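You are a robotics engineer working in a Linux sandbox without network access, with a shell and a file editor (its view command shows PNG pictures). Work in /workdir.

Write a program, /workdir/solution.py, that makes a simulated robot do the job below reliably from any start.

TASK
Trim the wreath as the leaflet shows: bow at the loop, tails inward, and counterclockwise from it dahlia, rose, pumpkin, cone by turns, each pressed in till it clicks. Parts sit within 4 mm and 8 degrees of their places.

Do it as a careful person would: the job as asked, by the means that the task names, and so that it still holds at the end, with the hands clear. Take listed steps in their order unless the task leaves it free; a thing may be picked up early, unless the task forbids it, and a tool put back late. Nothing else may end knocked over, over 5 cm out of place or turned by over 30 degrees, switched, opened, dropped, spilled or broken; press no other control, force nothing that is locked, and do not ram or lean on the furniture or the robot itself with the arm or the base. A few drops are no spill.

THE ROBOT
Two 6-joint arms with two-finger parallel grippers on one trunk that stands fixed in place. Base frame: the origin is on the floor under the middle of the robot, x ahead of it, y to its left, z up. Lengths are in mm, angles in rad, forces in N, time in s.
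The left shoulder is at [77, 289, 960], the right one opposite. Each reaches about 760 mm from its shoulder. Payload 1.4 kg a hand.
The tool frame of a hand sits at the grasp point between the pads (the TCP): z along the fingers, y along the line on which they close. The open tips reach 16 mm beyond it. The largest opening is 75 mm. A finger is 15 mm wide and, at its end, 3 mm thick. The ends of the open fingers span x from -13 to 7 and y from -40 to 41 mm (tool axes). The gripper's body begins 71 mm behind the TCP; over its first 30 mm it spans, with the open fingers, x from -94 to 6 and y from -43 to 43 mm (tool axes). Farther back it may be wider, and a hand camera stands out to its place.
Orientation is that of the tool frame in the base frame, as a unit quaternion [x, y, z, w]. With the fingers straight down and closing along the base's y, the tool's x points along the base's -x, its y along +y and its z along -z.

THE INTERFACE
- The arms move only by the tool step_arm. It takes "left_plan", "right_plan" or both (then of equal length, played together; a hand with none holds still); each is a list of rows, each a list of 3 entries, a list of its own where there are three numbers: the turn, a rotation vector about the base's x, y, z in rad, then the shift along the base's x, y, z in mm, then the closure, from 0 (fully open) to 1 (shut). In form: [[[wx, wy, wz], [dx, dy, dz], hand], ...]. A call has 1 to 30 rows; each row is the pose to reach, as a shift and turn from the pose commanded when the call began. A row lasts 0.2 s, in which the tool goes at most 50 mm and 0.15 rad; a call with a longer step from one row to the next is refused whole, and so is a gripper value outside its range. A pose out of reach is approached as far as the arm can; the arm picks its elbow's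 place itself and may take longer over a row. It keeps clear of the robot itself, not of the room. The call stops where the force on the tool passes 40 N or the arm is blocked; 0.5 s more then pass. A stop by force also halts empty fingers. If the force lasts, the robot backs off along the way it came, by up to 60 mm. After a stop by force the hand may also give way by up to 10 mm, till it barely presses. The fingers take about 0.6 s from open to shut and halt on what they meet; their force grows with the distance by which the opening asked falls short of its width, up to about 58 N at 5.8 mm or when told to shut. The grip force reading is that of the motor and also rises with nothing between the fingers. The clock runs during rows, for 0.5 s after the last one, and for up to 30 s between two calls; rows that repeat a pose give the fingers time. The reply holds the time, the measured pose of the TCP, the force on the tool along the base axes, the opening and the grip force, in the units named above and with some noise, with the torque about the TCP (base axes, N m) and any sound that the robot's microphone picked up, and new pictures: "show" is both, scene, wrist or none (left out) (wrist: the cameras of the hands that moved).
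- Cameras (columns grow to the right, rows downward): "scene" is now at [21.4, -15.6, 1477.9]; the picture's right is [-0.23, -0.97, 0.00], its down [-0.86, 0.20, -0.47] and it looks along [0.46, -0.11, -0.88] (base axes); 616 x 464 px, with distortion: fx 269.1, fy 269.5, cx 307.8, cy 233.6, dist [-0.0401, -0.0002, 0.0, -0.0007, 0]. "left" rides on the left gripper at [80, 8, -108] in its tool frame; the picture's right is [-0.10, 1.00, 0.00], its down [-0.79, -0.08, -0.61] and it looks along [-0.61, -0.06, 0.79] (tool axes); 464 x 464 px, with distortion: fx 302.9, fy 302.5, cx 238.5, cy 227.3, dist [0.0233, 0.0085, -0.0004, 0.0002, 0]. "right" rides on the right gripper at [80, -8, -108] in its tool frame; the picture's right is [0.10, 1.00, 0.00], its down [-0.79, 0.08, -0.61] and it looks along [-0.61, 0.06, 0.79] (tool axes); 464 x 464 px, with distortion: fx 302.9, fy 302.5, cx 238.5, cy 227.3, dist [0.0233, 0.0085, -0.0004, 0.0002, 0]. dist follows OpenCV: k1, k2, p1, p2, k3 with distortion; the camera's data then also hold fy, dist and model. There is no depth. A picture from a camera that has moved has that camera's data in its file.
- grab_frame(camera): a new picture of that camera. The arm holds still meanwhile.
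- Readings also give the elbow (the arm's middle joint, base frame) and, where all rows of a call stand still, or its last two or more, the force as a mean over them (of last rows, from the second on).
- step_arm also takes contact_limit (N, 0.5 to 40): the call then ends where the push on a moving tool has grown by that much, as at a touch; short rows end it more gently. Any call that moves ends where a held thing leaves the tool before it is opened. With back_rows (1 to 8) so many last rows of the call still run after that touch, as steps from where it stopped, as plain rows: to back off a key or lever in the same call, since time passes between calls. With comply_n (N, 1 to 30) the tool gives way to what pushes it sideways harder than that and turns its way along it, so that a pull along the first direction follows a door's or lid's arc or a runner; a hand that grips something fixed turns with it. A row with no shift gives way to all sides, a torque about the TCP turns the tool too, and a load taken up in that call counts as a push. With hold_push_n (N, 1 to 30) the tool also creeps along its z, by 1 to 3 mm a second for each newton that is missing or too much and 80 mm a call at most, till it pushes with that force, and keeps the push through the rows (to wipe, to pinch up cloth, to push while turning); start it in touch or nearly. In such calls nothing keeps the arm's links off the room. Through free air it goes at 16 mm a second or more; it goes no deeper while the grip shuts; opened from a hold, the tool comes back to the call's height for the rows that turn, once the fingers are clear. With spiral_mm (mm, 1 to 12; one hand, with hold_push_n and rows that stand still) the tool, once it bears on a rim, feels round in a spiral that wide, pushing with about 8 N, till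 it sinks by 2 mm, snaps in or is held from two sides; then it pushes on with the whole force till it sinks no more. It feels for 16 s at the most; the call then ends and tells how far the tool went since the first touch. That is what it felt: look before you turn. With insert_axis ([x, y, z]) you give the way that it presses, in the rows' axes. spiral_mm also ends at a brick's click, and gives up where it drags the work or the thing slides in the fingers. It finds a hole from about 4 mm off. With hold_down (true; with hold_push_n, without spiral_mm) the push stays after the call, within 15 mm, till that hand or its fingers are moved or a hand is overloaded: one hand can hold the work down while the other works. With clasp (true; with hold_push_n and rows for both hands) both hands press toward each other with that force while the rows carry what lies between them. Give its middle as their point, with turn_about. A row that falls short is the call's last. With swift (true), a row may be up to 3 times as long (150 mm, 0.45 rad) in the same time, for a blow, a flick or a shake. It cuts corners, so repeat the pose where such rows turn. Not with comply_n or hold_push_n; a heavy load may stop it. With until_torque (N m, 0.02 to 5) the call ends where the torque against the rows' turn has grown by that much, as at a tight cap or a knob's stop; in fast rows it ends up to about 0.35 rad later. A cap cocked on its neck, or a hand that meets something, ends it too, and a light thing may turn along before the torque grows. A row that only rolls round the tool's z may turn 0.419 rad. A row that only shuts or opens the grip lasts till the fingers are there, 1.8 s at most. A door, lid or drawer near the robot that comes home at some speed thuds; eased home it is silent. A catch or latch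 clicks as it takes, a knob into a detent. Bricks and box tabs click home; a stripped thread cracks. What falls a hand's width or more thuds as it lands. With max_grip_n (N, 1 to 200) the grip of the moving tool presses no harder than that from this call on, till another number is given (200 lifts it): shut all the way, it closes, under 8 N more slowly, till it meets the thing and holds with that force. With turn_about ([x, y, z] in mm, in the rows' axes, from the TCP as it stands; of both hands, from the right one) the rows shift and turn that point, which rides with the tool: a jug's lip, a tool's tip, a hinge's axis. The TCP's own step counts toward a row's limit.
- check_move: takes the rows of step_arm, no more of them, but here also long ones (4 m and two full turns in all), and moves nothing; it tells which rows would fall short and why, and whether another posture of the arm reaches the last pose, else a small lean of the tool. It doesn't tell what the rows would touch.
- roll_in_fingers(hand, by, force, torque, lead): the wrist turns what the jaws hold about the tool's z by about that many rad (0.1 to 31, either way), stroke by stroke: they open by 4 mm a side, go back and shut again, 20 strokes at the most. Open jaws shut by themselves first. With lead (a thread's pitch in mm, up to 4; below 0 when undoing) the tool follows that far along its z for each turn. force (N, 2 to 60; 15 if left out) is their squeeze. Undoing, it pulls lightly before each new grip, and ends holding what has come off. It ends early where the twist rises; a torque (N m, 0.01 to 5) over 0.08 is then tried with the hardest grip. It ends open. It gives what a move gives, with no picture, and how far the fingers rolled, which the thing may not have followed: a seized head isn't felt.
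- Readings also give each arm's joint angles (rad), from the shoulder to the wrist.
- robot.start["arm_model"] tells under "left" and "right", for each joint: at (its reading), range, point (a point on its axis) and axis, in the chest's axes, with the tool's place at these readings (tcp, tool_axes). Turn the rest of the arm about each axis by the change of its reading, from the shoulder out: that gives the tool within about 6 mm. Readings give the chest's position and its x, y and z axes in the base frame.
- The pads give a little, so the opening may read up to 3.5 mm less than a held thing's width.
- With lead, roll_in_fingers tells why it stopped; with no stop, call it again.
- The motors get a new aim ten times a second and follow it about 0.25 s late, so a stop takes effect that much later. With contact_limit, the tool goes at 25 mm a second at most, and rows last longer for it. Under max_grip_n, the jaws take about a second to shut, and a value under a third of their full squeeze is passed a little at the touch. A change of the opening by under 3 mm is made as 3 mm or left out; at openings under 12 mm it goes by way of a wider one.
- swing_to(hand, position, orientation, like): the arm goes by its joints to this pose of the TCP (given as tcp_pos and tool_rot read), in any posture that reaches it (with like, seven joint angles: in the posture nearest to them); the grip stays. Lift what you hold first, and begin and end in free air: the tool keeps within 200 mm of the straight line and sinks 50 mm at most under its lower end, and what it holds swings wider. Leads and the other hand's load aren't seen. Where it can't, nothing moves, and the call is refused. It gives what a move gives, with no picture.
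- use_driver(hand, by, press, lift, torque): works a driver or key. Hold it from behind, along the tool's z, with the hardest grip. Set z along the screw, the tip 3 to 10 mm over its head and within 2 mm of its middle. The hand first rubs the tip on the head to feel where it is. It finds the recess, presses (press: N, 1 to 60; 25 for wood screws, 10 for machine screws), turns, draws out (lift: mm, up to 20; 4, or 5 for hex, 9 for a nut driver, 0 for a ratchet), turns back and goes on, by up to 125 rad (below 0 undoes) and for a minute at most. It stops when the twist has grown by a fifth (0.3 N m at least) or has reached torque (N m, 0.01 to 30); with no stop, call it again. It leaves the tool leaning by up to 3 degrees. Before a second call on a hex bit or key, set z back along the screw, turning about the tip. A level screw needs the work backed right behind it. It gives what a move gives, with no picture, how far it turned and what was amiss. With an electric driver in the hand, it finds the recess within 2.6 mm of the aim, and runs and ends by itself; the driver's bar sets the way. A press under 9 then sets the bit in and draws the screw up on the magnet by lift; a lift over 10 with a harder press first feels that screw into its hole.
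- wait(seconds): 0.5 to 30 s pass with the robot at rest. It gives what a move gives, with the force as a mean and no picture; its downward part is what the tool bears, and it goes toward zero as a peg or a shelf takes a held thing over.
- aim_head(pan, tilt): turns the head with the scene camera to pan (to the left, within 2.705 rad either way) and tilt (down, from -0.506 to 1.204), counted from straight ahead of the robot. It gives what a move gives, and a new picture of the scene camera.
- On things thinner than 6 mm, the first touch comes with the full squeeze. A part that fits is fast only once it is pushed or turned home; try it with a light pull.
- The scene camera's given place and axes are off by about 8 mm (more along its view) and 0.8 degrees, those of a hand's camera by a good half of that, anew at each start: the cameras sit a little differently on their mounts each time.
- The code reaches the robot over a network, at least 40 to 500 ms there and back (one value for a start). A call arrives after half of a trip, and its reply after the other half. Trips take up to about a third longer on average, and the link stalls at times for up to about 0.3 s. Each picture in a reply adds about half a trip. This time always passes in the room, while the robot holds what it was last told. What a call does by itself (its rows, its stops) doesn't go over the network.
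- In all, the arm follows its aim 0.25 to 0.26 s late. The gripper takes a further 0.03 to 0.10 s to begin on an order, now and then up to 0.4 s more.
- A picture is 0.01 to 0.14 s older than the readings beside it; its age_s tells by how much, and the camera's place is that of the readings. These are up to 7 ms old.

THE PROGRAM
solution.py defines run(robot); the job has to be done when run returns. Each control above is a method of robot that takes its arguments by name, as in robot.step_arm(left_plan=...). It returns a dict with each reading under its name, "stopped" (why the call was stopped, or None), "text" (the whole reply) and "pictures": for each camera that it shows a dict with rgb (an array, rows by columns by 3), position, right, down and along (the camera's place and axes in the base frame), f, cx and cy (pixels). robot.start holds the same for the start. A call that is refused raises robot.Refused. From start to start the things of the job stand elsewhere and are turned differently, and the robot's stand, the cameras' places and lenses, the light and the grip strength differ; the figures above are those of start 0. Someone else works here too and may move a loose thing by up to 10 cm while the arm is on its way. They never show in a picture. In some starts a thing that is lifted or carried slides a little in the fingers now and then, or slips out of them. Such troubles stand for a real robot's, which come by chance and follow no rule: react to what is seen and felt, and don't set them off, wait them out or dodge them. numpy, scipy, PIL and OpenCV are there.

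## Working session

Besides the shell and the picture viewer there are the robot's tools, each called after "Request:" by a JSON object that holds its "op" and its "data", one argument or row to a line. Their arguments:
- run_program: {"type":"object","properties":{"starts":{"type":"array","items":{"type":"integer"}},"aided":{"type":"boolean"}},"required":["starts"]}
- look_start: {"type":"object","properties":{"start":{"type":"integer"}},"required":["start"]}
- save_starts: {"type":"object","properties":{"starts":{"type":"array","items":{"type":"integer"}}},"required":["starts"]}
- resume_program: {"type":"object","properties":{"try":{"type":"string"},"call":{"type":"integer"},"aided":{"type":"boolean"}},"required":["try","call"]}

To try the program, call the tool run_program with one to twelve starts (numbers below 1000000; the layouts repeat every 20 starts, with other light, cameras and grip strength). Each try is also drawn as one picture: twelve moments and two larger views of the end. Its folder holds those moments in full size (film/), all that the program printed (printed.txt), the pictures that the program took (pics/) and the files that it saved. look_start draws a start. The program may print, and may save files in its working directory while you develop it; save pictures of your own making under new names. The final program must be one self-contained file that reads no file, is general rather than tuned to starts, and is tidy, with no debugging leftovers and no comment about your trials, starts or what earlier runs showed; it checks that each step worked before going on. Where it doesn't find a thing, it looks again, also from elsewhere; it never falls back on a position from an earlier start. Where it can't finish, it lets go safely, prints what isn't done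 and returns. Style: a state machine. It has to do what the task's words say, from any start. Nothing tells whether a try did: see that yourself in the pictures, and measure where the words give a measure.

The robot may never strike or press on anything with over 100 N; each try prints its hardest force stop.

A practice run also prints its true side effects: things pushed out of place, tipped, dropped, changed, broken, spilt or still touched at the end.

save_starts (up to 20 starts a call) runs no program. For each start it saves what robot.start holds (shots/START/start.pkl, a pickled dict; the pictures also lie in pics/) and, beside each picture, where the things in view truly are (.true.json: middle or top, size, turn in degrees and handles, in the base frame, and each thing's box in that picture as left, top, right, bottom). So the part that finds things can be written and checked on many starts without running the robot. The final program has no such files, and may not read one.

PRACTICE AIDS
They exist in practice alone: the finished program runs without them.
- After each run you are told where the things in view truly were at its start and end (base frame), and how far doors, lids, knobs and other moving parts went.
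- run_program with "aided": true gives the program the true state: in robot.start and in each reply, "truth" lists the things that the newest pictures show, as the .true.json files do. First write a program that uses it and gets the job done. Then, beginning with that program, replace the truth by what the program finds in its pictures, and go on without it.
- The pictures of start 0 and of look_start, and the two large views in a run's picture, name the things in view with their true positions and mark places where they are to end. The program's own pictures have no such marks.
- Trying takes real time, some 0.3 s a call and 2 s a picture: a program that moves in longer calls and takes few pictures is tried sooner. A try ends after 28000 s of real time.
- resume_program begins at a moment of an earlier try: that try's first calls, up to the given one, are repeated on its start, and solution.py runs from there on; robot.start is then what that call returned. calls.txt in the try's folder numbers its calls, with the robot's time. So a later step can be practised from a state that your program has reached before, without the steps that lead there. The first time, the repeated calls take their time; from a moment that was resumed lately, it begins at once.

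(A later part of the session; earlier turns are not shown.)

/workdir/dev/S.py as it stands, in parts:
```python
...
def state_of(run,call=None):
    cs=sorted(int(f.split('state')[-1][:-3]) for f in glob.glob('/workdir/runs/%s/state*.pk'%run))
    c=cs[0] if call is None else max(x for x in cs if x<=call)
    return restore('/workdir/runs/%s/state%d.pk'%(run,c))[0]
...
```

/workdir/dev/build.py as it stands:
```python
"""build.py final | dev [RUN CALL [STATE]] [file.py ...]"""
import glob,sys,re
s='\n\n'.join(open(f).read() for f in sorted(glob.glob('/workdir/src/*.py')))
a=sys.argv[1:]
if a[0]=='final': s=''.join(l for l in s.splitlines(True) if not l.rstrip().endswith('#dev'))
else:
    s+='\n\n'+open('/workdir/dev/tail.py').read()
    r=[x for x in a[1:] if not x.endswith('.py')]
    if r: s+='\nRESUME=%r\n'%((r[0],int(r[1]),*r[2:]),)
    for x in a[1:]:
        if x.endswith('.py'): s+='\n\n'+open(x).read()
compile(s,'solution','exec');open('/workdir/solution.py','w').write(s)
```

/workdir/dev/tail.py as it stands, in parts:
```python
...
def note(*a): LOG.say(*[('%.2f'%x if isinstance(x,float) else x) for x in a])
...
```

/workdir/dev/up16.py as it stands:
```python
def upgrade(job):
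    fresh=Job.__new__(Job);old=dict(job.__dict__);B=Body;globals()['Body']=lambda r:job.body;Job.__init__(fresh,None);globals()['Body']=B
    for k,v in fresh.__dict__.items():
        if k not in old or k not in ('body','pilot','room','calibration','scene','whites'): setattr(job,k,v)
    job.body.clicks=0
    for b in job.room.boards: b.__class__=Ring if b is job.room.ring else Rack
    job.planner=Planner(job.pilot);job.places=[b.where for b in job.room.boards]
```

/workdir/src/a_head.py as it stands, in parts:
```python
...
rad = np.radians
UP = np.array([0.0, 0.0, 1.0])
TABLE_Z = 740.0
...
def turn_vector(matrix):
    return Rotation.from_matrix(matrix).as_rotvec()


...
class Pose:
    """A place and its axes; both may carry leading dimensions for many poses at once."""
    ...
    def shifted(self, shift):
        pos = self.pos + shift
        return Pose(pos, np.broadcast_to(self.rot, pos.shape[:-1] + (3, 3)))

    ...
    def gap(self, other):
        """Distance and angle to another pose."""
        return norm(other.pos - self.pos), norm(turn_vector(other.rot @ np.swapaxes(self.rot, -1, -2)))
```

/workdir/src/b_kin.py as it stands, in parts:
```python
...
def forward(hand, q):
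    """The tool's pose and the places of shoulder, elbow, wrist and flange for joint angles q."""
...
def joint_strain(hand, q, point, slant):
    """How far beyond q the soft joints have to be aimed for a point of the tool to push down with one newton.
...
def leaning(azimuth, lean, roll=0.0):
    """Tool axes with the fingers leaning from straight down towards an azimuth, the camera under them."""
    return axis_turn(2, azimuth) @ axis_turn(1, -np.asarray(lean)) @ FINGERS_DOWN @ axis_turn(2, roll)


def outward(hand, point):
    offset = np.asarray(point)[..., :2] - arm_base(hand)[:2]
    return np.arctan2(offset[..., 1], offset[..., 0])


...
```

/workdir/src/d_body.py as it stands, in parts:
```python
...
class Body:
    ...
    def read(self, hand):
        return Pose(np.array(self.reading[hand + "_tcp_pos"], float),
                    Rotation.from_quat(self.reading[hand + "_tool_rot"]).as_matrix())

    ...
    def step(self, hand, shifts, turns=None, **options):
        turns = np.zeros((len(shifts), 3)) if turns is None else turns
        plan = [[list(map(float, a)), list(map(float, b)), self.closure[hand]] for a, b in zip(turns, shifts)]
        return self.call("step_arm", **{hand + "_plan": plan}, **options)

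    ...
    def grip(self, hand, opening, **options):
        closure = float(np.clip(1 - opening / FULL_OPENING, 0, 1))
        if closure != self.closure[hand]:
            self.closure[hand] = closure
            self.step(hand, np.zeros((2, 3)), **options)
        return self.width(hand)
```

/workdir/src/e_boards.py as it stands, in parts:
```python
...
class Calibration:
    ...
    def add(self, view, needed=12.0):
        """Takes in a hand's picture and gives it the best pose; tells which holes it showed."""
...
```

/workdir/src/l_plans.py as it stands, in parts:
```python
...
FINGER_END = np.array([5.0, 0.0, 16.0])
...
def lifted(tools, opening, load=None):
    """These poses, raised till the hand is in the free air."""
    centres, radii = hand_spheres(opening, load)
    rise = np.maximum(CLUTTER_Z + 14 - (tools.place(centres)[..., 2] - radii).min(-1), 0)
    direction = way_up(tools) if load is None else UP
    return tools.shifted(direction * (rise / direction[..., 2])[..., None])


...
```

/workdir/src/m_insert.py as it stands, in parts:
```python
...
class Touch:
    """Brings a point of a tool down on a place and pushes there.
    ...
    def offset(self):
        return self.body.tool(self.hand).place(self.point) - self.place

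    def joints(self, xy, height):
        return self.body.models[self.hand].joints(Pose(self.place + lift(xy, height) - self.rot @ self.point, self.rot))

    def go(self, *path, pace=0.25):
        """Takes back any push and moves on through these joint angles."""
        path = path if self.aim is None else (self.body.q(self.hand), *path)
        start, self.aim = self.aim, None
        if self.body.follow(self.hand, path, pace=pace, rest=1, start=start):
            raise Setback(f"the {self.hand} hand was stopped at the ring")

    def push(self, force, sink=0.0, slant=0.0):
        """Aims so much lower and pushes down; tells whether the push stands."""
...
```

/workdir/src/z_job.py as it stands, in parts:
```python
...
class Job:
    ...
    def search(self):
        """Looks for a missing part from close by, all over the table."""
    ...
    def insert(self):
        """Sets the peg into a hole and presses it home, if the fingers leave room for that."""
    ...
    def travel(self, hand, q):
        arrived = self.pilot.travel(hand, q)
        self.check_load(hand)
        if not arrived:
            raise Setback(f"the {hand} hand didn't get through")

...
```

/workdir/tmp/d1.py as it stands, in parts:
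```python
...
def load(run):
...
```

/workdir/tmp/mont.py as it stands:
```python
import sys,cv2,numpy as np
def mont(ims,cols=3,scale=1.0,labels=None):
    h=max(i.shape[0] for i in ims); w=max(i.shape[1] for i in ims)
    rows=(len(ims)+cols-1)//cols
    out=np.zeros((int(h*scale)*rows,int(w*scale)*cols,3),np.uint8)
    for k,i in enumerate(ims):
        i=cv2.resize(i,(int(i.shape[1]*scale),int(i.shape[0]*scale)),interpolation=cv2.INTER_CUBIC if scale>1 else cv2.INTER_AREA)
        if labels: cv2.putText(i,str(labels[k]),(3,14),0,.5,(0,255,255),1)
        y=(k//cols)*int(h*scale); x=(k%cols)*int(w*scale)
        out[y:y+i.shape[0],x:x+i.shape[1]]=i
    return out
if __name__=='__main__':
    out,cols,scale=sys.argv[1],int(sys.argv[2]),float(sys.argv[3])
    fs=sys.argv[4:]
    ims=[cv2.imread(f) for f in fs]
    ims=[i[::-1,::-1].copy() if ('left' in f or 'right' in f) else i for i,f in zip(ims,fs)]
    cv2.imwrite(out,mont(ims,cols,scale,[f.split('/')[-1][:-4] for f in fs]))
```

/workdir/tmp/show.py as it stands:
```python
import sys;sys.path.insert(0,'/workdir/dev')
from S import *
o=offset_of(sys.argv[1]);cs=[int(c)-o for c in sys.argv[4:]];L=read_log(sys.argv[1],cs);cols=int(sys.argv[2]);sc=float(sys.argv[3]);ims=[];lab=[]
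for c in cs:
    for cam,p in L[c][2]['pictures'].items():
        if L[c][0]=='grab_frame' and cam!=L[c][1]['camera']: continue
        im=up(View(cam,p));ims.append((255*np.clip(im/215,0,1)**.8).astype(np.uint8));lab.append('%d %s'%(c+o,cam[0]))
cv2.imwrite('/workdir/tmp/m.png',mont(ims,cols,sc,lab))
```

Request:
{"op": "resume_program", "data": {
  "try": "021_start13",
  "call": 43,
  "aided": true
}}

```text
start 13: the program ran to its end; ended at 166 s after 52 calls; force stops 0; side effects: none; picture: runs/022_start13/film.png
truly, at the start (base frame, mm): wreath ring middle [531.0, -30.0, 749.0], turned -90.0 degrees; dahlia pick middle [534.0, -381.0, 762.0], turned 63.0 degrees; rose pick middle [336.0, 280.0, 764.0], turned 167.0 degrees; pumpkin pick middle [679.0, -481.0, 758.0], turned -83.0 degrees; cone pick middle [389.0, 349.0, 760.0], turned -64.0 degrees; dahlia pick middle [536.0, 284.0, 768.0], turned -90.0 degrees; rose pick middle [666.0, 194.0, 764.0], turned -18.0 degrees; pumpkin pick middle [435.0, -431.0, 758.0], turned 102.0 degrees; cone pick middle [375.0, -265.0, 781.0], turned -90.0 degrees; dahlia pick middle [696.0, -310.0, 762.0], turned -140.0 degrees; rose pick middle [746.0, 263.0, 764.0], turned 129.0 degrees; pumpkin pick middle [450.0, 353.0, 758.0], turned -159.0 degrees; cone pick middle [606.0, 329.0, 763.0], turned 112.0 degrees; dahlia pick middle [376.0, -346.0, 768.0], turned -90.0 degrees; rose pick middle [458.0, 206.0, 770.0], turned -90.0 degrees; pumpkin pick middle [573.0, -214.0, 758.0], turned 18.0 degrees
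truly, at the end (base frame, mm): wreath ring middle [531.0, -30.0, 749.0], turned -90.0 degrees; rose pick middle [336.0, 280.0, 764.0], turned 167.0 degrees; cone pick middle [389.0, 349.0, 760.0], turned -64.0 degrees; dahlia pick middle [536.0, 284.0, 768.0], turned -90.0 degrees; rose pick middle [666.0, 194.0, 764.0], turned -18.0 degrees; cone pick middle [375.0, -265.0, 781.0], turned -90.0 degrees; rose pick middle [746.0, 263.0, 764.0], turned 129.0 degrees; pumpkin pick middle [450.0, 353.0, 758.0], turned -159.0 degrees; cone pick middle [606.0, 329.0, 763.0], turned 112.0 degrees; rose pick middle [458.0, 206.0, 770.0], turned -90.0 degrees; pumpkin pick middle [573.0, -214.0, 758.0], turned 18.0 degrees; cone pick middle [365.0, -470.0, 762.0], turned -25.0 degrees; ribbon bow middle [547.0, -491.0, 754.0], turned 15.0 degrees; leaflet middle [893.0, -31.0, 873.0], turned -107.0 degrees
```

```bash
cd /workdir; cut -c1-230 runs/022_start13/dev.txt | tail -120
```

```text
cost [inf]
   #44 r  2 [0. 0. 0.] -> [ 486.5 -304.3 1267.3] F [0.7 0.5 0.3] w 0.0 41.7 t 84.0 
   #45 r  13 [ 203.3  184.9 -419.5] -> [ 690.1 -118.7  847. ] F [-0.9 -0.3  0.1] w 0.0 42.0 t 87.4 
----- small
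   #46 r  9 [ -0.6  -0.2 -85.7] -> [ 689.2 -118.6  764.7] F [ 1.3  0.4 -0.1] w 0.0 41.2 t 90.0 
   #47 r  2 [ 0.4 -0.7 -8.4] -> [ 688.7 -119.1  754.3] F [-1.8 -1.   0.6] w 0.0 41.7 t 91.1 
   #48 r  6 [ -9.1  -2.7 -21.9] -> [ 688.8 -119.6  752.1] F [0.4 0.1 4.3] w 0.0 42.1 t 93.0 
give 11.15
   #49 r  3 [-9.1 -2.  -7. ] -> [ 688.  -119.9  750.6] F [-2.  -0.5  3.7] w 0.0 41.4 t 94.5 
P 2.94 lag 32.72 [-2.3  1.2  1. ] [-2.  -0.5  3.7]
   #50 r  3 [-10.3  -2.9 -13.8] -> [ 687.5 -119.5  750.3] F [-0.7 -0.8  7.2] w 0.0 41.9 t 95.8 
P 4.37 lag 48.72 [-2.7  1.1  0.6] [-0.7 -0.8  7.2]
   #51 r  3 [-10.1  -2.9 -12.2] -> [ 686.8 -119.1  749.1] F [-1.1 -0.7  6.7] w 0.0 41.6 t 97.1 
P 5.81 lag 64.72 [-3.2  0.6 -0.7] [-1.1 -0.7  6.7]
   #52 r  3 [-10.6  -3.4 -12.5] -> [ 686.4 -118.3  748.7] F [-3.2 -1.   9.7] w 0.0 41.8 t 98.5 
P 7.24 lag 80.72 [-3.4  0.5 -1.1] [-3.2 -1.   9.7]
   #53 r  3 [-10.5  -3.1 -11.4] -> [ 692.3 -117.8  755. ] F [ 0.6  0.8 -0.5] w 0.0 41.4 t 100.4 ['stopped in row 3 (right hand): the arm was blocked (hand on something outside); the commanded pose is now the measured one']
P 8.68 lag 96.72 [2.4 2.4 5.5] [ 0.6  0.8 -0.5]
   #54 r  2 [-0.1  0.   9.4] -> [ 685.  -120.2  752.4] F [ 1.3  0.4 -0.1] w 0.0 41.7 t 101.5 
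----- tiny1
   #55 r  3 [4.7 0.6 8.9] -> [ 689.4 -119.8  762.5] F [1.6 0.  0.4] w 0.0 41.7 t 102.8 
   #56 r  2 [ 0.4 -0.3 -6.2] -> [ 691.2 -119.4  763.4] F [-0.9  0.6  0. ] w 0.0 42.0 t 104.0 
   #57 r  6 [ -9.1  -2.6 -22.1] -> [ 690.5 -119.9  753.9] F [-0.1 -0.1  2.7] w 0.0 41.2 t 105.9 
give 11.26
   #58 r  3 [ -9.7  -2.8 -14.3] -> [ 689.5 -119.9  752.7] F [0.8 0.5 2.9] w 0.0 41.6 t 107.3 
P 2.92 lag 32.89 [-0.3  0.1  3.4] [0.8 0.5 2.9]
   #59 r  3 [-10.2  -3.2 -13.6] -> [ 689.1 -119.4  752.2] F [3.2 0.7 6. ] w 0.0 41.8 t 108.6 
P 4.34 lag 48.89 [-0.5 -0.4  2.8] [3.2 0.7 6. ]
   #60 r  3 [ -9.8  -3.2 -12.5] -> [ 688.5 -121.4  750.7] F [3.4 1.3 7.3] w 0.0 42.2 t 110.0 
P 5.76 lag 64.89 [-1.6 -0.8  1.2] [3.4 1.3 7.3]
   #61 r  3 [-11.2  -3.2 -12.9] -> [ 687.  -121.4  748.5] F [-2.  -0.6  9. ] w 0.0 41.1 t 111.3 
P 7.18 lag 80.89 [-3.1 -1.2 -1.1] [-2.  -0.6  9. ]
   #62 r  3 [-12.   -3.4 -12.8] -> [ 693.  -118.9  755.2] F [ 0.8  0.7 -1.2] w 0.0 41.9 t 113.1 ['stopped in row 3 (right hand): the arm was blocked (hand on something outside); the commanded pose is now the measured one']
P 8.60 lag 96.89 [3.4 0.3 5.8] [ 0.8  0.7 -1.2]
   #63 r  2 [-0.  -0.1  9.2] -> [ 684.7 -121.3  752. ] F [ 0.   0.2 -0.7] w 0.0 41.3 t 114.3 
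----- one
   #64 r  3 [5.1 1.4 9.3] -> [ 690.  -119.5  762.3] F [-0.1 -0.9 -0.1] w 0.0 41.7 t 115.6 
   #65 r  2 [-0.  -1.1 -6. ] -> [ 692.  -119.8  763.6] F [-0.7 -0.3 -0.4] w 0.0 41.6 t 116.7 
   #66 r  6 [ -9.1  -2.6 -22.1] -> [ 690.1 -120.8  753.7] F [0.  0.4 2.4] w 0.0 41.5 t 118.7 
give 11.22
   #67 r  3 [-10.8  -3.6 -14.6] -> [ 689.6 -121.1  753.1] F [1.7 0.8 4.5] w 0.0 41.2 t 120.0 
P 2.93 lag 32.84 [-0.5 -0.3  3.8] [1.7 0.8 4.5]
   #68 r  3 [ -9.8  -3.2 -13.1] -> [ 688.1 -122.7  751.2] F [ 2.6 -0.2  5.7] w 0.0 41.2 t 121.4 
P 4.35 lag 48.84 [-2.1 -1.8  1.7] [ 2.6 -0.2  5.7]
   #69 r  3 [-11.4  -4.2 -13.6] -> [ 685.8 -123.3  749. ] F [-0.9 -0.2  7.7] w 0.0 41.9 t 122.7 
P 5.78 lag 64.84 [-4.5 -2.4 -0.7] [-0.9 -0.2  7.7]
   #70 r  3 [-12.6  -3.5 -13.2] -> [ 685.4 -123.6  748.5] F [-1.1 -0.3  7.2] w 0.0 41.5 t 124.0 
P 7.20 lag 80.84 [-4.9 -2.7 -1.1] [-1.1 -0.3  7.2]
   #71 r  3 [-10.8  -3.3 -11.5] -> [ 690.9 -121.2  754.5] F [0.1 0.4 0. ] w 0.0 42.0 t 125.9 ['stopped in row 3 (right hand): the arm was blocked (hand on something outside); the commanded pose is now the measured one']
P 8.63 lag 96.84 [ 1.  -0.7  5.2] [0.1 0.4 0. ]
   #72 r  2 [ 0.  -0.   9.8] -> [ 684.1 -122.9  752.4] F [0.7 0.2 0.1] w 0.0 41.3 t 127.0 
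----- slow
   #73 r  2 [5.7 2.9 8.9] -> [ 688.6 -121.4  761.5] F [-0.9 -0.5 -1.3] w 0.0 41.7 t 128.2 
   #74 r  2 [ 1.3  1.3 -5.2] -> [ 692.8 -119.7  763.9] F [0.4 0.5 0.3] w 0.0 42.2 t 129.3 
   #75 r  6 [ -9.1  -2.6 -22.2] -> [ 689.1 -120.5  753. ] F [-1.2 -0.2  2.3] w 0.0 41.4 t 131.3 
give 11.19
   #76 r  3 [-12.5  -3.7 -15.4] -> [ 686. -122.  750.] F [-3.5 -0.3  3.2] w 0.0 41.8 t 132.6 
P 2.93 lag 32.78 [-3.8 -2.9  0.4] [-3.5 -0.3  3.2]
   #77 r  3 [-12.9  -3.8 -15. ] -> [ 686.5 -123.2  750.3] F [ 2.8 -0.4  4. ] w 0.0 41.4 t 134.0 
P 4.36 lag 48.78 [-3.7 -2.9  0.7] [ 2.8 -0.4  4. ]
   #78 r  3 [ -9.5  -2.8 -11.5] -> [ 685.4 -122.1  749.1] F [-2.1  0.7  5.9] w 0.0 41.0 t 135.3 
P 5.79 lag 64.78 [-4.4 -3.5 -0.6] [-2.1  0.7  5.9]
   #79 r  3 [-10.8  -3.4 -12.5] -> [ 685.2 -122.1  749.1] F [1.  0.5 7.1] w 0.0 41.2 t 136.8 
P 7.22 lag 80.78 [-4.6 -3.6 -0.6] [1.  0.5 7.1]
   #80 r  3 [-10.5  -3.  -11. ] -> [ 691.6 -120.5  755.5] F [ 0.9  0.6 -0.5] w 0.0 41.8 t 138.6 ['stopped in row 3 (right hand): the arm was blocked (hand on something outside); the commanded pose is now the measured one']
P 8.65 lag 96.78 [ 1.9 -1.5  6.1] [ 0.9  0.6 -0.5]
   #81 r  2 [-0.1 -0.2  8.9] -> [ 684.  -122.3  752.4] F [ 0.1 -0.1 -0.5] w 0.0 41.6 t 139.8 
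----- long
   #82 r  3 [6.  1.6 8.9] -> [ 690.  -120.9  761.6] F [0.8 0.7 0.4] w 0.0 41.4 t 141.1 
   #83 r  2 [ 0.1 -0.1 -5.3] -> [ 691.5 -120.6  762.5] F [-0.4 -0.6  0.3] w 0.0 41.5 t 142.2 
   #84 r  6 [ -9.1  -2.6 -22.1] -> [ 689.7 -121.2  753.9] F [0.7 0.6 4.3] w 0.0 42.0 t 144.2 
give 11.24
   #85 r  30 [-133.3  -38.6 -132.2] -> [ 690.  -121.5  758.2] F [-2.2 -1.1  1. ] w 0.0 41.8 t 151.4 ['stopped in row 30 (right hand): the arm was blocked (hand on something outside); the commanded pose is now the measured one']
P 19.29 lag 216.86 [ 0.2 -1.2  9. ] [-2.2 -1.1  1. ]
   #86 r  2 [ 0.1 -0.   6.1] -> [ 681.8 -124.4  751.7] F [-1.3  0.2  1.6] w 0.0 41.7 t 152.6 
----- hold
   #87 r  3 [8.2 3.8 9.6] -> [ 687.8 -122.1  754.9] F [1.2 1.1 0.1] w 0.0 41.5 t 153.9 
   #88 r  2 [2.2 1.5 1.4] -> [ 689.4 -121.2  755.5] F [ 1.  -0.2  0.4] w 0.0 41.7 t 155.1 
   #89 r  6 [ -9.1  -2.6 -21.9] -> [ 689.8 -120.6  753.9] F [-0.7 -0.5  2.2] w 0.0 41.0 t 157.0 
give 11.23
   #90 r  3 [-8.3 -2.6 -6.5] -> [ 687.5 -121.3  752.5] F [2.6 1.  3.1] w 0.0 41.4 t 158.3 
P 2.92 lag 32.85 [-2.3 -1.8  3.1] [2.6 1.  3.1]
   #91 r  3 [-11.6  -3.9 -13.6] -> [ 685. -122.  750.] F [-0.9 -0.6  5.3] w 0.0 41.5 t 159.7 
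P 4.35 lag 48.85 [-4.9 -2.6  0.4] [-0.9 -0.6  5.3]
   #92 r  3 [-12.4  -3.6 -14.1] -> [ 684.8 -123.   749.7] F [ 1.6 -0.1  5.7] w 0.0 41.2 t 161.0 
P 5.77 lag 64.85 [-5.3 -3.1  0.1] [ 1.6 -0.1  5.7]
   #93 r  3 [-10.4  -3.3 -11.7] -> [ 684.5 -124.7  749.2] F [4.5 2.1 6.5] w 0.0 41.1 t 162.4 
P 7.20 lag 80.85 [-5.8 -3.8 -0.4] [4.5 2.1 6.5]
   #94 r  3 [-11.   -3.7 -11.5] -> [ 689.1 -121.8  754.7] F [ 0.1 -1.1 -0.5] w 0.0 41.4 t 164.4 ['stopped in row 3 (right hand): the arm was blocked (hand on something outside); the commanded pose is now the measured one']
P 8.62 lag 96.85 [-0.5 -2.5  5.4] [ 0.1 -1.1 -0.5]
   #95 r  2 [ 0.  -0.1  9.6] -> [ 681.  -123.1  751.8] F [-1.3 -0.3  0.3] w 0.0 41.6 t 165.5 
```

```bash
cd /workdir; cat > tmp/f3.py <<'E'
import glob,re
for d in sorted(glob.glob('runs/021_start*')):
    T=open(d+'/dev.txt').read().split('\n');out=[]
    for i,l in enumerate(T):
        if 'heard: snap' in l:
            f=lambda l:re.search(r'F \[(.*?)\]',l).group(1).split()[2]
            try: out.append('%s-%s(%s)'%(f(T[i-2]),f(l),T[i+1].split()[1]))
            except Exception as e: out.append('?'+T[i+1][:20])
    print(d,' '.join(out))
E
python3 tmp/f3.py
```

```text
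runs/021_start1 8.9-11.9(13.00) 15.1-19.5(21.00) 13.2-16.9(17.00) 14.7-19.8(20.47) 11.5-14.(13.00) 9.-13.7(12.99) 9.3-14.(13.00) 17.-20.3(21.00) 17.8-21.1(21.00) 19.3-18.9(20.23) 17.-23.2(21.00) 16.8-17.8(16.86) 13.3-18.5(17.00) 14.2-16.4(17.86) 13.3-14.7(16.70) 13.6-17.4(18.55) 13.6-17.8(17.38)
runs/021_start10 14.7-17.6(17.00) 11.6-15.2(17.00) 9.4-12.8(13.00) 14.-17.(16.60) 13.8-20.1(17.00) 11.9-14.8(14.95) 12.3-15.9(16.08) 15.6--0.2(17.61) 13.3-18.(17.00) 12.6-15.2(17.00) 12.5-11.7(13.00) 17.-21.9(21.00) 9.-14.5(13.00) 13.7-17.9(14.74) 16.1-18.4(21.00) 12.4-16.4(14.93)
runs/021_start13 14.7-19.(17.00) 13.8-18.3(17.00) 16.4-21.9(21.00) 12.9-16.(15.80) 12.1-18.5(17.00) 11.6-12.7(13.14) 16.-19.2(18.53) 17.-21.1(21.00) 15.7-21.4(21.00) 16.7-19.1(20.28) 12.8-17.2(17.00) 13.4-15.4(17.00) 22.2-25.5(24.75) 17.7-20.1(21.00) 13.5-16.8(17.00) 14.7--1.1(15.79)
runs/021_start14 12.7-17.8(17.00) 13.3-17.5(17.00) 15.-19.4(16.49) 14.5-22.2(21.00) 12.5-17.6(17.00) 11.9-14.7(13.00) 9.3-11.5(13.00) 13.4-17.7(17.00) 16.4-21.9(21.00) 13.9-18.1(17.00) 14.9-16.4(17.00) 10.1-12.4(13.00) 16.6-21.4(17.00) 13.1-18.7(17.00) 9.2-11.1(11.85) 7.9-13.2(13.00)
runs/021_start3 9.5-12.6(13.00) 14.2-14.9(17.00) 9.7-14.2(11.98) 17.2--0.5(16.54) 12.1-16.4(17.00) 9.8-14.1(13.00) 12.9-18.2(17.00) 10.1-12.4(13.00) 16.4-21.2(21.00) 17.6-20.4(21.00) 13.6-15.8(17.43) 14.9-15.7(16.02) 8.7-14.6(13.00) 14.-17.8(17.00) 16.9-18.5(21.00) 16.3-21.2(21.00) 15.7-21.4(20.92)
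runs/021_start8 9.6-14.2(13.00) 11.4-14.3(17.00) 15.3-16.8(17.37) 14.3-19.5(17.00) 17.-21.6(21.04) 13.8-16.8(17.00) 12.9-13.7(14.94) 13.3-17.(17.00) 16.2-20.9(20.50) 17.6-20.1(21.00) 18.2-22.1(21.00) 17.-20.6(21.00) 9.8-13.9(13.00) 16.-18.4(20.27) 14.2-18.1(17.00) 12.4-16.8(16.72) 11.2-15.8(13.97)
```

```bash
cd /workdir; cat > dev/x22.py <<'E'
def EXPERIMENT(job):
    body,pl=job.body,job.planner
    hand='right'
    place=np.array([700.0,-120.0,TABLE_Z])
    pl.loose=[]
    rot=leaning(outward(hand,place),rad(50))
    tool=Pose(place-rot@FINGER_END,rot)
    body.grip(hand,0.0)
    job.travel(hand,body.models[hand].joints(lifted(tool.shifted(15*UP),0.0)))
    for force,up,hold,down in ((18,12,2,8),(22,12,2,8),(26,12,2,8),(26,18,2,9),(30,12,2,9),(30,9,2,9)):
        note('-----',force,up)
        t=Touch(body,hand,FINGER_END,rot,place)
        for h in (12.,7.): t.go(t.joints([0.,0.],h))
        t.push(1.5,sink=8.0)
        q=body.q(hand);s=joint_strain(hand,q,FINGER_END,0.0)
        give=forward(hand,q)[0].gap(forward(hand,q+s)[0])[0];note('give',give,'lag',give*force)
        path=np.vstack([np.linspace(t.aim,q+force*s,up+1)]+[q+force*s]*hold+[np.linspace(q+force*s,t.aim,down+1)[1:]])
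        P=forward(hand,path)[0]
        r=body.step(hand,P.pos[1:]-P.pos[0],turn_vector(P.rot[1:]@P.rot[0].T))
        note('P',t.offset(),body.force(hand))
        if r['stopped']: t.aim=None
        t.go(t.joints(t.offset()[:2],15.))
E
python3 dev/build.py dev 021_start13 43 dev/x22.py
```

```text
(no output)
```

Request:
{"op": "resume_program", "data": {
  "try": "021_start13",
  "call": 43,
  "aided": true
}}

```text
start 13: the program ran to its end; ended at 147 s after 32 calls; force stops 0; side effects: none; picture: runs/023_start13/film.png
truly, at the start (base frame, mm): wreath ring middle [531.0, -30.0, 749.0], turned -90.0 degrees; dahlia pick middle [534.0, -381.0, 762.0], turned 63.0 degrees; rose pick middle [336.0, 280.0, 764.0], turned 167.0 degrees; pumpkin pick middle [679.0, -481.0, 758.0], turned -83.0 degrees; cone pick middle [389.0, 349.0, 760.0], turned -64.0 degrees; dahlia pick middle [536.0, 284.0, 768.0], turned -90.0 degrees; rose pick middle [666.0, 194.0, 764.0], turned -18.0 degrees; pumpkin pick middle [435.0, -431.0, 758.0], turned 102.0 degrees; cone pick middle [375.0, -265.0, 781.0], turned -90.0 degrees; dahlia pick middle [696.0, -310.0, 762.0], turned -140.0 degrees; rose pick middle [746.0, 263.0, 764.0], turned 129.0 degrees; pumpkin pick middle [450.0, 353.0, 758.0], turned -159.0 degrees; cone pick middle [606.0, 329.0, 763.0], turned 112.0 degrees; dahlia pick middle [376.0, -346.0, 768.0], turned -90.0 degrees; rose pick middle [458.0, 206.0, 770.0], turned -90.0 degrees; pumpkin pick middle [573.0, -214.0, 758.0], turned 18.0 degrees
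truly, at the end (base frame, mm): wreath ring middle [513.0, -37.0, 749.0], turned -97.0 degrees; rose pick middle [336.0, 280.0, 764.0], turned 167.0 degrees; cone pick middle [389.0, 349.0, 760.0], turned -64.0 degrees; dahlia pick middle [536.0, 284.0, 768.0], turned -90.0 degrees; rose pick middle [666.0, 194.0, 764.0], turned -18.0 degrees; cone pick middle [375.0, -265.0, 781.0], turned -90.0 degrees; rose pick middle [746.0, 263.0, 764.0], turned 129.0 degrees; pumpkin pick middle [450.0, 353.0, 758.0], turned -159.0 degrees; cone pick middle [606.0, 329.0, 763.0], turned 112.0 degrees; rose pick middle [458.0, 206.0, 770.0], turned -90.0 degrees; pumpkin pick middle [573.0, -214.0, 758.0], turned 18.0 degrees; cone pick middle [365.0, -470.0, 762.0], turned -25.0 degrees; ribbon bow middle [547.0, -491.0, 754.0], turned 15.0 degrees; leaflet middle [893.0, -31.0, 873.0], turned -107.0 degrees
```

```bash
cd /workdir; cut -c1-260 runs/023_start13/dev.txt | tail -120
```

```text
   #44 r  2 [0. 0. 0.] -> [ 486.5 -304.3 1267.3] F [0.7 0.5 0.3] w 0.0 41.7 t 84.2 
   #45 r  13 [ 203.3  184.9 -419.5] -> [ 690.3 -118.1  846.7] F [0.  0.  0.1] w 0.0 42.0 t 87.6 
----- 18 12
   #46 r  9 [ -0.8  -0.8 -85.4] -> [ 688.4 -119.1  762.9] F [ 1.2  0.4 -0.2] w 0.0 41.2 t 90.1 
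   #47 r  2 [ 1.4 -1.  -6.6] -> [ 689.5 -119.2  756.8] F [-1.7 -0.9  0.5] w 0.0 41.7 t 91.3 
   #48 r  6 [ -9.1  -2.7 -21.9] -> [ 689.1 -119.6  752.2] F [0.8 0.5 4.7] w 0.0 42.1 t 93.2 
give 11.16 lag 200.79
   #49 r  22 [0. 0. 0.] -> [ 687.3 -119.5  751.2] F [-3.8 -1.   1.7] w 0.0 41.4 t 98.3 
P [-2.9  1.3  1.5] [-3.8 -1.   1.7]
   #50 r  4 [ 6.7  2.5 29.4] -> [ 685.3 -119.8  755. ] F [ 0.6 -0.2  0.4] w 0.0 40.8 t 99.9 
----- 22 12
   #51 r  2 [ 4.5 -0.   6.3] -> [ 691.1 -119.4  765. ] F [ 0.3 -0.3 -0.4] w 0.0 41.7 t 101.0 
   #52 r  2 [-1.1 -1.3 -8.7] -> [ 692.4 -119.7  764.2] F [0.5 0.3 0.2] w 0.0 41.9 t 102.2 
   #53 r  6 [ -9.1  -2.7 -22.2] -> [ 690.1 -121.5  754.3] F [0.7 0.  3.6] w 0.0 41.7 t 104.1 
give 11.26 lag 247.74
   #54 r  22 [0. 0. 0.] -> [ 686.4 -121.9  750.8] F [-2.8 -0.2  4.5] w 0.0 41.9 t 109.2 
P [-3.6 -1.9  1.3] [-2.8 -0.2  4.5]
   #55 r  4 [ 3.2 -0.6 22.3] -> [ 684.3 -124.3  755. ] F [1.8 0.3 0.5] w 0.0 41.7 t 110.8 
----- 26 12
   #56 r  2 [5.8 3.3 6.3] -> [ 688.9 -122.   761.8] F [ 0.5 -0.5  0.2] w 0.0 41.1 t 111.9 
   #57 r  2 [ 1.   1.7 -5.5] -> [ 691.7 -119.8  764.3] F [-1.  -0.2  0.3] w 0.0 41.9 t 113.1 
   #58 r  6 [ -9.1  -2.6 -22.1] -> [ 690.7 -120.1  753.6] F [0.6 0.2 1.8] w 0.0 41.4 t 115.0 
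give 11.24 lag 292.14
   #59 r  22 [0. 0. 0.] -> [ 692.4 -121.9  754.4] F [-3.3 -0.8  2.8] w 0.0 41.4 t 118.3 ['stopped in row 13 (right hand): the arm was blocked (hand on something outside); the commanded pose is now the measured one']
P [ 2.4 -0.8  5.2] [-3.3 -0.8  2.8]
   #60 r  2 [ 0.1 -0.  10. ] -> [ 687.1 -122.7  751.6] F [ 1.1 -0.1  0.7] w 0.0 42.4 t 119.5 
----- 26 18
   #61 r  2 [2.9 2.2 9.7] -> [ 683.5 -123.2  752.2] F [ 1.7  0.3 -0.4] w 0.0 41.2 t 120.6 
   #62 r  3 [6.4 3.  4.1] -> [ 688.  -121.5  754.8] F [ 1.2 -0.5 -0.5] w 0.0 41.7 t 122.0 
   #63 r  6 [ -9.1  -2.6 -21.8] -> [ 688.6 -121.7  752.9] F [0.7 0.8 3.9] w 0.0 40.8 t 123.9 
give 11.16 lag 290.13
   #64 r  29 [0. 0. 0.] -> [ 690.6 -123.6  758.9] F [-3.4  0.2  2.5] w 0.0 42.0 t 128.5 ['stopped in row 20 (right hand): the arm was blocked (hand on something outside); the commanded pose is now the measured one']
P [ 0.6 -2.6  9.9] [-3.4  0.2  2.5]
   #65 r  2 [ 0.1 -0.1  5.4] -> [ 683.2 -125.9  751.7] F [ 0.3 -0.9  0.1] w 0.0 41.7 t 129.7 
----- 30 12
   #66 r  3 [6.9 4.9 9.6] -> [ 685.2 -123.9  753.8] F [-0.2 -0.7  0.5] w 0.0 41.5 t 131.0 
   #67 r  3 [4.6 4.  2.5] -> [ 689.7 -120.7  754.7] F [-0.2 -0.7  0. ] w 0.0 42.1 t 132.3 
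   #68 r  6 [ -9.2  -2.6 -21.9] -> [ 689.7 -120.3  753.6] F [ 0.6 -0.8  4.2] w 0.0 42.0 t 134.3 
give 11.23 lag 336.97
   #69 r  23 [0. 0. 0.] -> [ 681.3 -124.5  750. ] F [-6.4 -2.2  0.7] w 0.0 41.9 t 137.4 ['stopped in row 12 (right hand): the arm was blocked (hand on something outside); the commanded pose is now the measured one']
P [-8.4 -6.   0.6] [-6.4 -2.2  0.7]
   #70 r  3 [-0.1 -0.3 14.3] -> [ 679.8 -124.4  752.3] F [3.7 0.  0.4] w 0.0 41.2 t 139.0 
----- 30 9
   #71 r  3 [10.   4.4  9. ] -> [ 685.9 -122.7  759.5] F [ 0.1  0.1 -0.8] w 0.0 41.5 t 140.4 
   #72 r  2 [ 4.   2.3 -3.2] -> [ 689.6 -119.8  756.5] F [-0.8  0.  -0.9] w 0.0 41.5 t 141.5 
   #73 r  6 [ -9.1  -2.7 -21.9] -> [ 690.  -120.1  753.4] F [ 0.7 -0.3  2.8] w 0.0 41.7 t 143.5 
give 11.23 lag 336.88
   #74 r  20 [0. 0. 0.] -> [ 683.5 -123.6  749.6] F [-9.  -1.9  8. ] w 0.0 41.4 t 146.0 ['stopped in row 9 (right hand): the arm was blocked (hand on something outside); the commanded pose is now the measured one']
P [-6.8 -2.7  0. ] [-9.  -1.9  8. ]
   #75 r  3 [-0.2 -0.1 14.7] -> [ 679.9 -123.7  751.7] F [ 0.5 -0.1  1. ] w 0.0 41.5 t 147.3 
```

```bash
cd /workdir; ls runs | tr '\n' ' '; cat dev/bench.py; ls shots | head -30; cat > tmp/w1.py <<'E'
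import sys;sys.path.insert(0,'dev')
from S import *
seen=set()
for d in sorted(glob.glob('runs/02[01]_*')+glob.glob('runs/01[689]_*'),reverse=True):
    run=d.split('/')[1];s=int(run.split('start')[1])
    if s in seen or not glob.glob(d+'/state*.pk'): continue
    try: j=state_of(run)
    except Exception as e: print(run,e);continue
    if j.room is None: continue
    seen.add(s);r=j.room
    print(s,run,'wall',r.wall,'front',r.front,'ring',r.ring.where,'racks',[k.where[:2] for k in r.racks],'block',r.block[:2])
E
python3 tmp/w1.py | sort -n
```

```text
002_start1 003_start0 004_start0 004_start1 004_start19 004_start7 005_start2 006_start3 007_start7 008_start0 008_start13 008_start3 008_start4 008_start7 009_start7 010_start7 011_start7 012_start7 013_start7 014_start7 015_start7 016_start0 016_start1 016_start2 016_start3 016_start4 016_start5 016_start6 016_start7 016_start8 016_start9 017_start7 018_start0 018_start3 018_start7 018_start9 019_start1 019_start19 019_start3 019_start7 019_start9 020_start10 020_start11 020_start12 020_start13 020_start14 020_start15 020_start3 020_start9 021_start1 021_start10 021_start13 021_start14 021_start3 021_start8 022_start13 023_start13 "bench.py KIND[,KIND] RUN...: plans the whole handling offline, with noise"
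import sys;sys.path.insert(0,'/workdir/dev')
from S import *
import re
rng=np.random.default_rng(int(os.environ.get('SEED',0)))
def chain(job,part):
    pl,body=job.planner,job.body;t0=time.time()
    for h in HANDS: job.pilot.loads[h]=None;body.reading[h+'_width']=75.
    hand=min(HANDS,key=lambda h:norm(part.middle-arm_base(h)));g=pl.best_grasp(hand,part)
    if g.cost>1.5: g=min(g,pl.best_grasp(OTHER[hand],part),key=lambda e:e.cost)
    out='G%s%.1f w%.0f'%(g.hand[0],g.cost,g.width);n=0
    if not np.isfinite(g.cost): return out+' FAIL',9
    while True:
        hand=g.hand;held=g.held.nudged(rng.normal(size=6)*[.025,.025,.025,1,.5,1]);job.pilot.loads={hand:held,OTHER[hand]:None};body.reading[hand+'_width']=g.width;body.reading[OTHER[hand]+'_width']=75.
        cost=pl.best_seat(hand,held)[0]+(0 if g.width>0.7*held.kind.width else np.inf)
        if cost>1.5 and n<5:
            ho=pl.best_pass(hand,held)
            if ho is not None and ho[1].cost+PASS_COST<cost: g=ho[1];n+=1;out+=' P%.1f w%.0f'%(g.cost,g.width);continue
        return out+' seat %.1f'%cost+(' LAY' if cost>=6 else '')+' (%.0fs)'%(time.time()-t0),n+5*(cost>=6)
def rest(kind,xy,tilt,az):
    rot=axis_turn(2,az)@axis_turn(1,rad(tilt));z=TABLE_Z-(kind.corners@rot[2]).min()+.3
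    return Part(kind,Pose(lift(xy-kind.waist*rot[:2,2],z),rot))
for run in sys.argv[2:]:
    T=open('/workdir/runs/%s/dev.txt'%run).read();job=state_of(run)
    if run[:3]=='016': upgrade16(job)
    for kind in [k for k in KINDS if k.name in sys.argv[1]]:
        job.planner.loose=[];job.planner.filled={h for h,k in enumerate(HOLE_KINDS) if KINDS.index(k)<KINDS.index(kind)}
        if kind is BOW: parts=[state_of(run,int(re.findall(r'== pick #(\d+)',T)[0])).part]
        else:
            parts=[]
            for t in true_things(read_log(run,[])):
                if kind.name in t['name'] and t['tilt']>20:
                    for k in range(30):
                        p=rest(kind,np.array(t['centre'][:2],float),t['tilt'],rng.uniform(0,7));c=p.pose.place(kind.corners)
                        if min(room_distance(job.room,c).min(),table_distance(job.room,c).min())>-1.5: parts.append(p);break
        for p in parts:
            out,n=chain(job,p);print(run,kind.name,p.middle[:2].round(),'t%.0f'%np.degrees(angle_between(p.axis,UP)),out,'<<<' if n>2 else '',flush=True)
            if kind.round: job.planner.filled.add(job.planner.free_holes(kind)[rng.integers(len(job.planner.free_holes(kind)))]) if len(job.planner.free_holes(kind))>1 else 0
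print('mb',resource.getrusage(0).ru_maxrss>>10)
0
1
10
11
12
13
14
15
16
17
18
19
2
3
4
5
6
7
8
9
0 018_start0 wall -580.0 front 192.0 ring [406.55 -74.53  -0.  ] racks [array([392.8 , 200.41]), array([ 390.77, -349.44])] block [ 428. -480.]
1 021_start1 wall -498.0 front 246.0 ring [452.78  32.11  -0.02] racks [array([446.34, 292.13]), array([ 444.91, -258.54])] block [ 482. -392.]
2 016_start2 wall -500.0 front 188.0 ring [412.01   6.4   -0.1 ] racks [array([389.57, 288.65]), array([ 386.56, -261.25])] block [ 424. -398.]
3 021_start3 wall -486.0 front 196.0 ring [414.33  24.19  -0.  ] racks [array([399.8 , 299.34]), array([ 399.67, -250.77])] block [ 438. -384.]
4 016_start4 wall -554.0 front 252.0 ring [469.25 -36.68   0.15] racks [array([451.4 , 237.22]), array([ 454.03, -312.66])] block [ 496. -448.]
5 016_start5 wall -508.0 front 244.0 ring [457.42   8.71  -0.01] racks [array([445.54, 284.13]), array([ 439.53, -266.04])] block [ 478. -402.]
6 016_start6 wall -538.0 front 180.0 ring [400.01  -3.07   0.  ] racks [array([386.99, 247.  ]), array([ 388.57, -303.76])] block [ 428. -436.]
7 019_start7 wall -452.0 front 298.0 ring [489.2   69.72   0.01] racks [array([496.9, 339.4]), array([ 498.71, -210.36])] block [ 540. -346.]
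8 021_start8 wall -582.0 front 244.0 ring [473.8  -61.8    0.05] racks [array([441.73, 200.1 ]), array([ 441.81, -350.73])] block [ 480. -478.]
9 020_start9 wall -540.0 front 196.0 ring [497.61 -17.87  -0.04] racks [array([506.36, 246.07]), array([ 504.55, -304.17])] block [ 542. -440.]
10 021_start10 wall -530.0 front 296.0 ring [486.09 -29.39   0.04] racks [array([494.68, 259.07]), array([ 498.18, -291.76])] block [ 538. -428.]
11 020_start11 wall -428.0 front 188.0 ring [401.34  77.46   0.01] racks [array([384.78, 352.52]), array([ 388.29, -197.6 ])] block [ 426. -328.]
12 020_start12 wall -434.0 front 194.0 ring [411.99  76.     0.01] racks [array([396.45, 351.16]), array([ 397.04, -198.9 ])] block [ 482. -418.]
13 021_start13 wall -554.0 front 298.0 ring [515.05 -33.82  -0.  ] racks [array([501.48, 241.85]), array([ 499.17, -308.95])] block [ 538. -450.]
14 021_start14 wall -436.0 front 198.0 ring [417.8   68.79   0.02] racks [array([399.57, 355.37]), array([ 399.32, -195.32])] block [ 436. -330.]
15 020_start15 wall -490.0 front 242.0 ring [469.05  34.82  -0.04] racks [array([438.4 , 292.75]), array([ 440.9 , -257.19])] block [ 480. -386.]
19 019_start19 wall -454.0 front 254.0 ring [509.42  45.39   3.11] racks [array([450.69, 338.8 ]), array([ 455.48, -210.74])] block [ 498. -346.]
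```

```bash
cd /workdir; python3 tmp/show.py 021_start14 3 1.3 423 425 427 429 431 2>&1 | tail -3; grep -n "#42[2-9]\|#43[0-2]" runs/021_start14/dev.txt | cut -c1-150; cat shots/14/pics/*scene*.true.json | python3 -c "
import json,sys
d=json.load(sys.stdin)
for t in (d if isinstance(d,list) else d.get('things',d)): print(t)" | cut -c1-200
```

```text
  File "/workdir/tmp/mont.py", line 3, in mont
    h=max(i.shape[0] for i in ims); w=max(i.shape[1] for i in ims)
ValueError: max() iterable argument is empty
619:   #422 r  2 [0. 0. 0.] -> [322.2 -37.2 856.5] F [-0.3 -0.1  0.1] w 74.5 0.0 t 739.7 
620:== choose #422 t 739.70 cpu 108 mb 214 08:22:14
621:   #423 r  16 [ 163.  -263.1  409.1] -> [ 488.2 -299.4 1263.3] F [-0.2 -0.1 -0.1] w 74.5 0.0 t 743.5 
622:   #424 grab_frame {'camera': 'scene'}
624:== examine #424 t 743.50 cpu 112 mb 214 08:22:22
625:   #425 r  12 [ -69.6  -93.2 -386. ] -> [ 417.9 -389.   885.3] F [ 0.4  0.  -0.6] w 74.5 0.0 t 750.8 
626:   #426 grab_frame {'camera': 'right'}
627:   #427 r  17 [ -1.6  32.6 -27.9] -> [ 414.7 -359.   855.5] F [-0.4  0.  -0.3] w 74.5 0.1 t 755.0 
628:   #428 grab_frame {'camera': 'right'}
629:   #429 r  10 [-33.5 -11.4   8.6] -> [ 383.6 -370.7  865. ] F [0.8 0.5 0.1] w 74.5 0.0 t 758.5 
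630:   #430 grab_frame {'camera': 'right'}
631:   #431 r  4 [20.6 -7.2  5.9] -> [ 402.3 -377.8  869.2] F [-1.3 -0.2  0.6] w 74.5 0.0 t 760.9 
632:   #432 grab_frame {'camera': 'right'}
634:== pick #432 t 760.90 cpu 119 mb 214 08:22:46
637:== recover #432 t 760.90 cpu 121 mb 236 08:22:48
{'name': 'wreath ring', 'centre': [434.0, 60.0, 749.0], 'size': [332.0, 374.0, 18.0], 'yaw': -89.0, 'tilt': 0, 'foot_top_z': [740.0, 758.0], 'box': [249, 180, 358, 284]}
{'name': 'dahlia pick', 'centre': [250.0, -315.0, 762.0], 'size': [49.0, 47.0, 43.0], 'yaw': 89.0, 'tilt': 0, 'foot_top_z': [740.0, 783.0], 'box': [426, 288, 445, 305]}
{'name': 'pumpkin pick', 'centre': [435.0, -165.0, 776.0], 'size': [43.0, 44.0, 60.0], 'yaw': -90.0, 'tilt': 0, 'foot_top_z': [746.0, 806.0]}
{'name': 'cone pick', 'centre': [253.0, 461.0, 760.0], 'size': [44.0, 44.0, 71.0], 'yaw': 85.0, 'tilt': 89, 'foot_top_z': [728.0, 791.0], 'box': [150, 252, 168, 276]}
{'name': 'rose pick', 'centre': [607.0, 326.0, 764.0], 'size': [40.0, 44.0, 48.0], 'yaw': 79.0, 'tilt': 0, 'foot_top_z': [740.0, 788.0], 'box': [227, 163, 239, 170]}
{'name': 'pumpkin pick', 'centre': [223.0, -278.0, 762.0], 'size': [43.0, 44.0, 60.0], 'yaw': -91.0, 'tilt': 133, 'foot_top_z': [722.0, 802.0], 'box': [412, 295, 429, 315]}
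{'name': 'cone pick', 'centre': [275.0, -165.0, 781.0], 'size': [44.0, 44.0, 71.0], 'yaw': -90.0, 'tilt': 0, 'foot_top_z': [746.0, 817.0], 'box': [372, 270, 390, 287]}
{'name': 'dahlia pick', 'centre': [545.0, -295.0, 762.0], 'size': [49.0, 47.0, 43.0], 'yaw': -118.0, 'tilt': 0, 'foot_top_z': [740.0, 783.0], 'box': [411, 198, 426, 210]}
{'name': 'rose pick', 'centre': [438.0, 306.0, 770.0], 'size': [40.0, 44.0, 48.0], 'yaw': -90.0, 'tilt': 0, 'foot_top_z': [746.0, 794.0]}
{'name': 'pumpkin pick', 'centre': [209.0, 277.0, 758.0], 'size': [43.0, 44.0, 60.0], 'yaw': -112.0, 'tilt': 57, 'foot_top_z': [716.0, 800.0], 'box': [205, 279, 227, 296]}
{'name': 'dahlia pick', 'centre': [620.0, -151.0, 762.0], 'size': [49.0, 47.0, 43.0], 'yaw': 91.0, 'tilt': 0, 'foot_top_z': [740.0, 783.0]}
{'name': 'rose pick', 'centre': [342.0, 432.0, 764.0], 'size': [40.0, 44.0, 48.0], 'yaw': 0.0, 'tilt': 0, 'foot_top_z': [740.0, 788.0], 'box': [171, 229, 184, 241]}
{'name': 'pumpkin pick', 'centre': [430.0, -425.0, 758.0], 'size': [43.0, 44.0, 60.0], 'yaw': -72.0, 'tilt': 57, 'foot_top_z': [716.0, 800.0], 'box': [457, 235, 472, 250]}
{'name': 'cone pick', 'centre': [346.0, -297.0, 762.0], 'size': [44.0, 44.0, 71.0], 'yaw': -63.0, 'tilt': 98, 'foot_top_z': [731.0, 792.0], 'box': [414, 254, 436, 274]}
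{'name': 'ribbon bow', 'centre': [320.0, -402.0, 753.0], 'size': [84.0, 69.0, 42.0], 'yaw': -6.0, 'tilt': 25, 'foot_top_z': [720.0, 787.0], 'box': [450, 258, 470, 290]}
```

```bash
cd /workdir; python3 tmp/show.py 021_start14 3 1.3 424 426 428 430 432 2>&1 | tail -3
```

```text
(no output)
```

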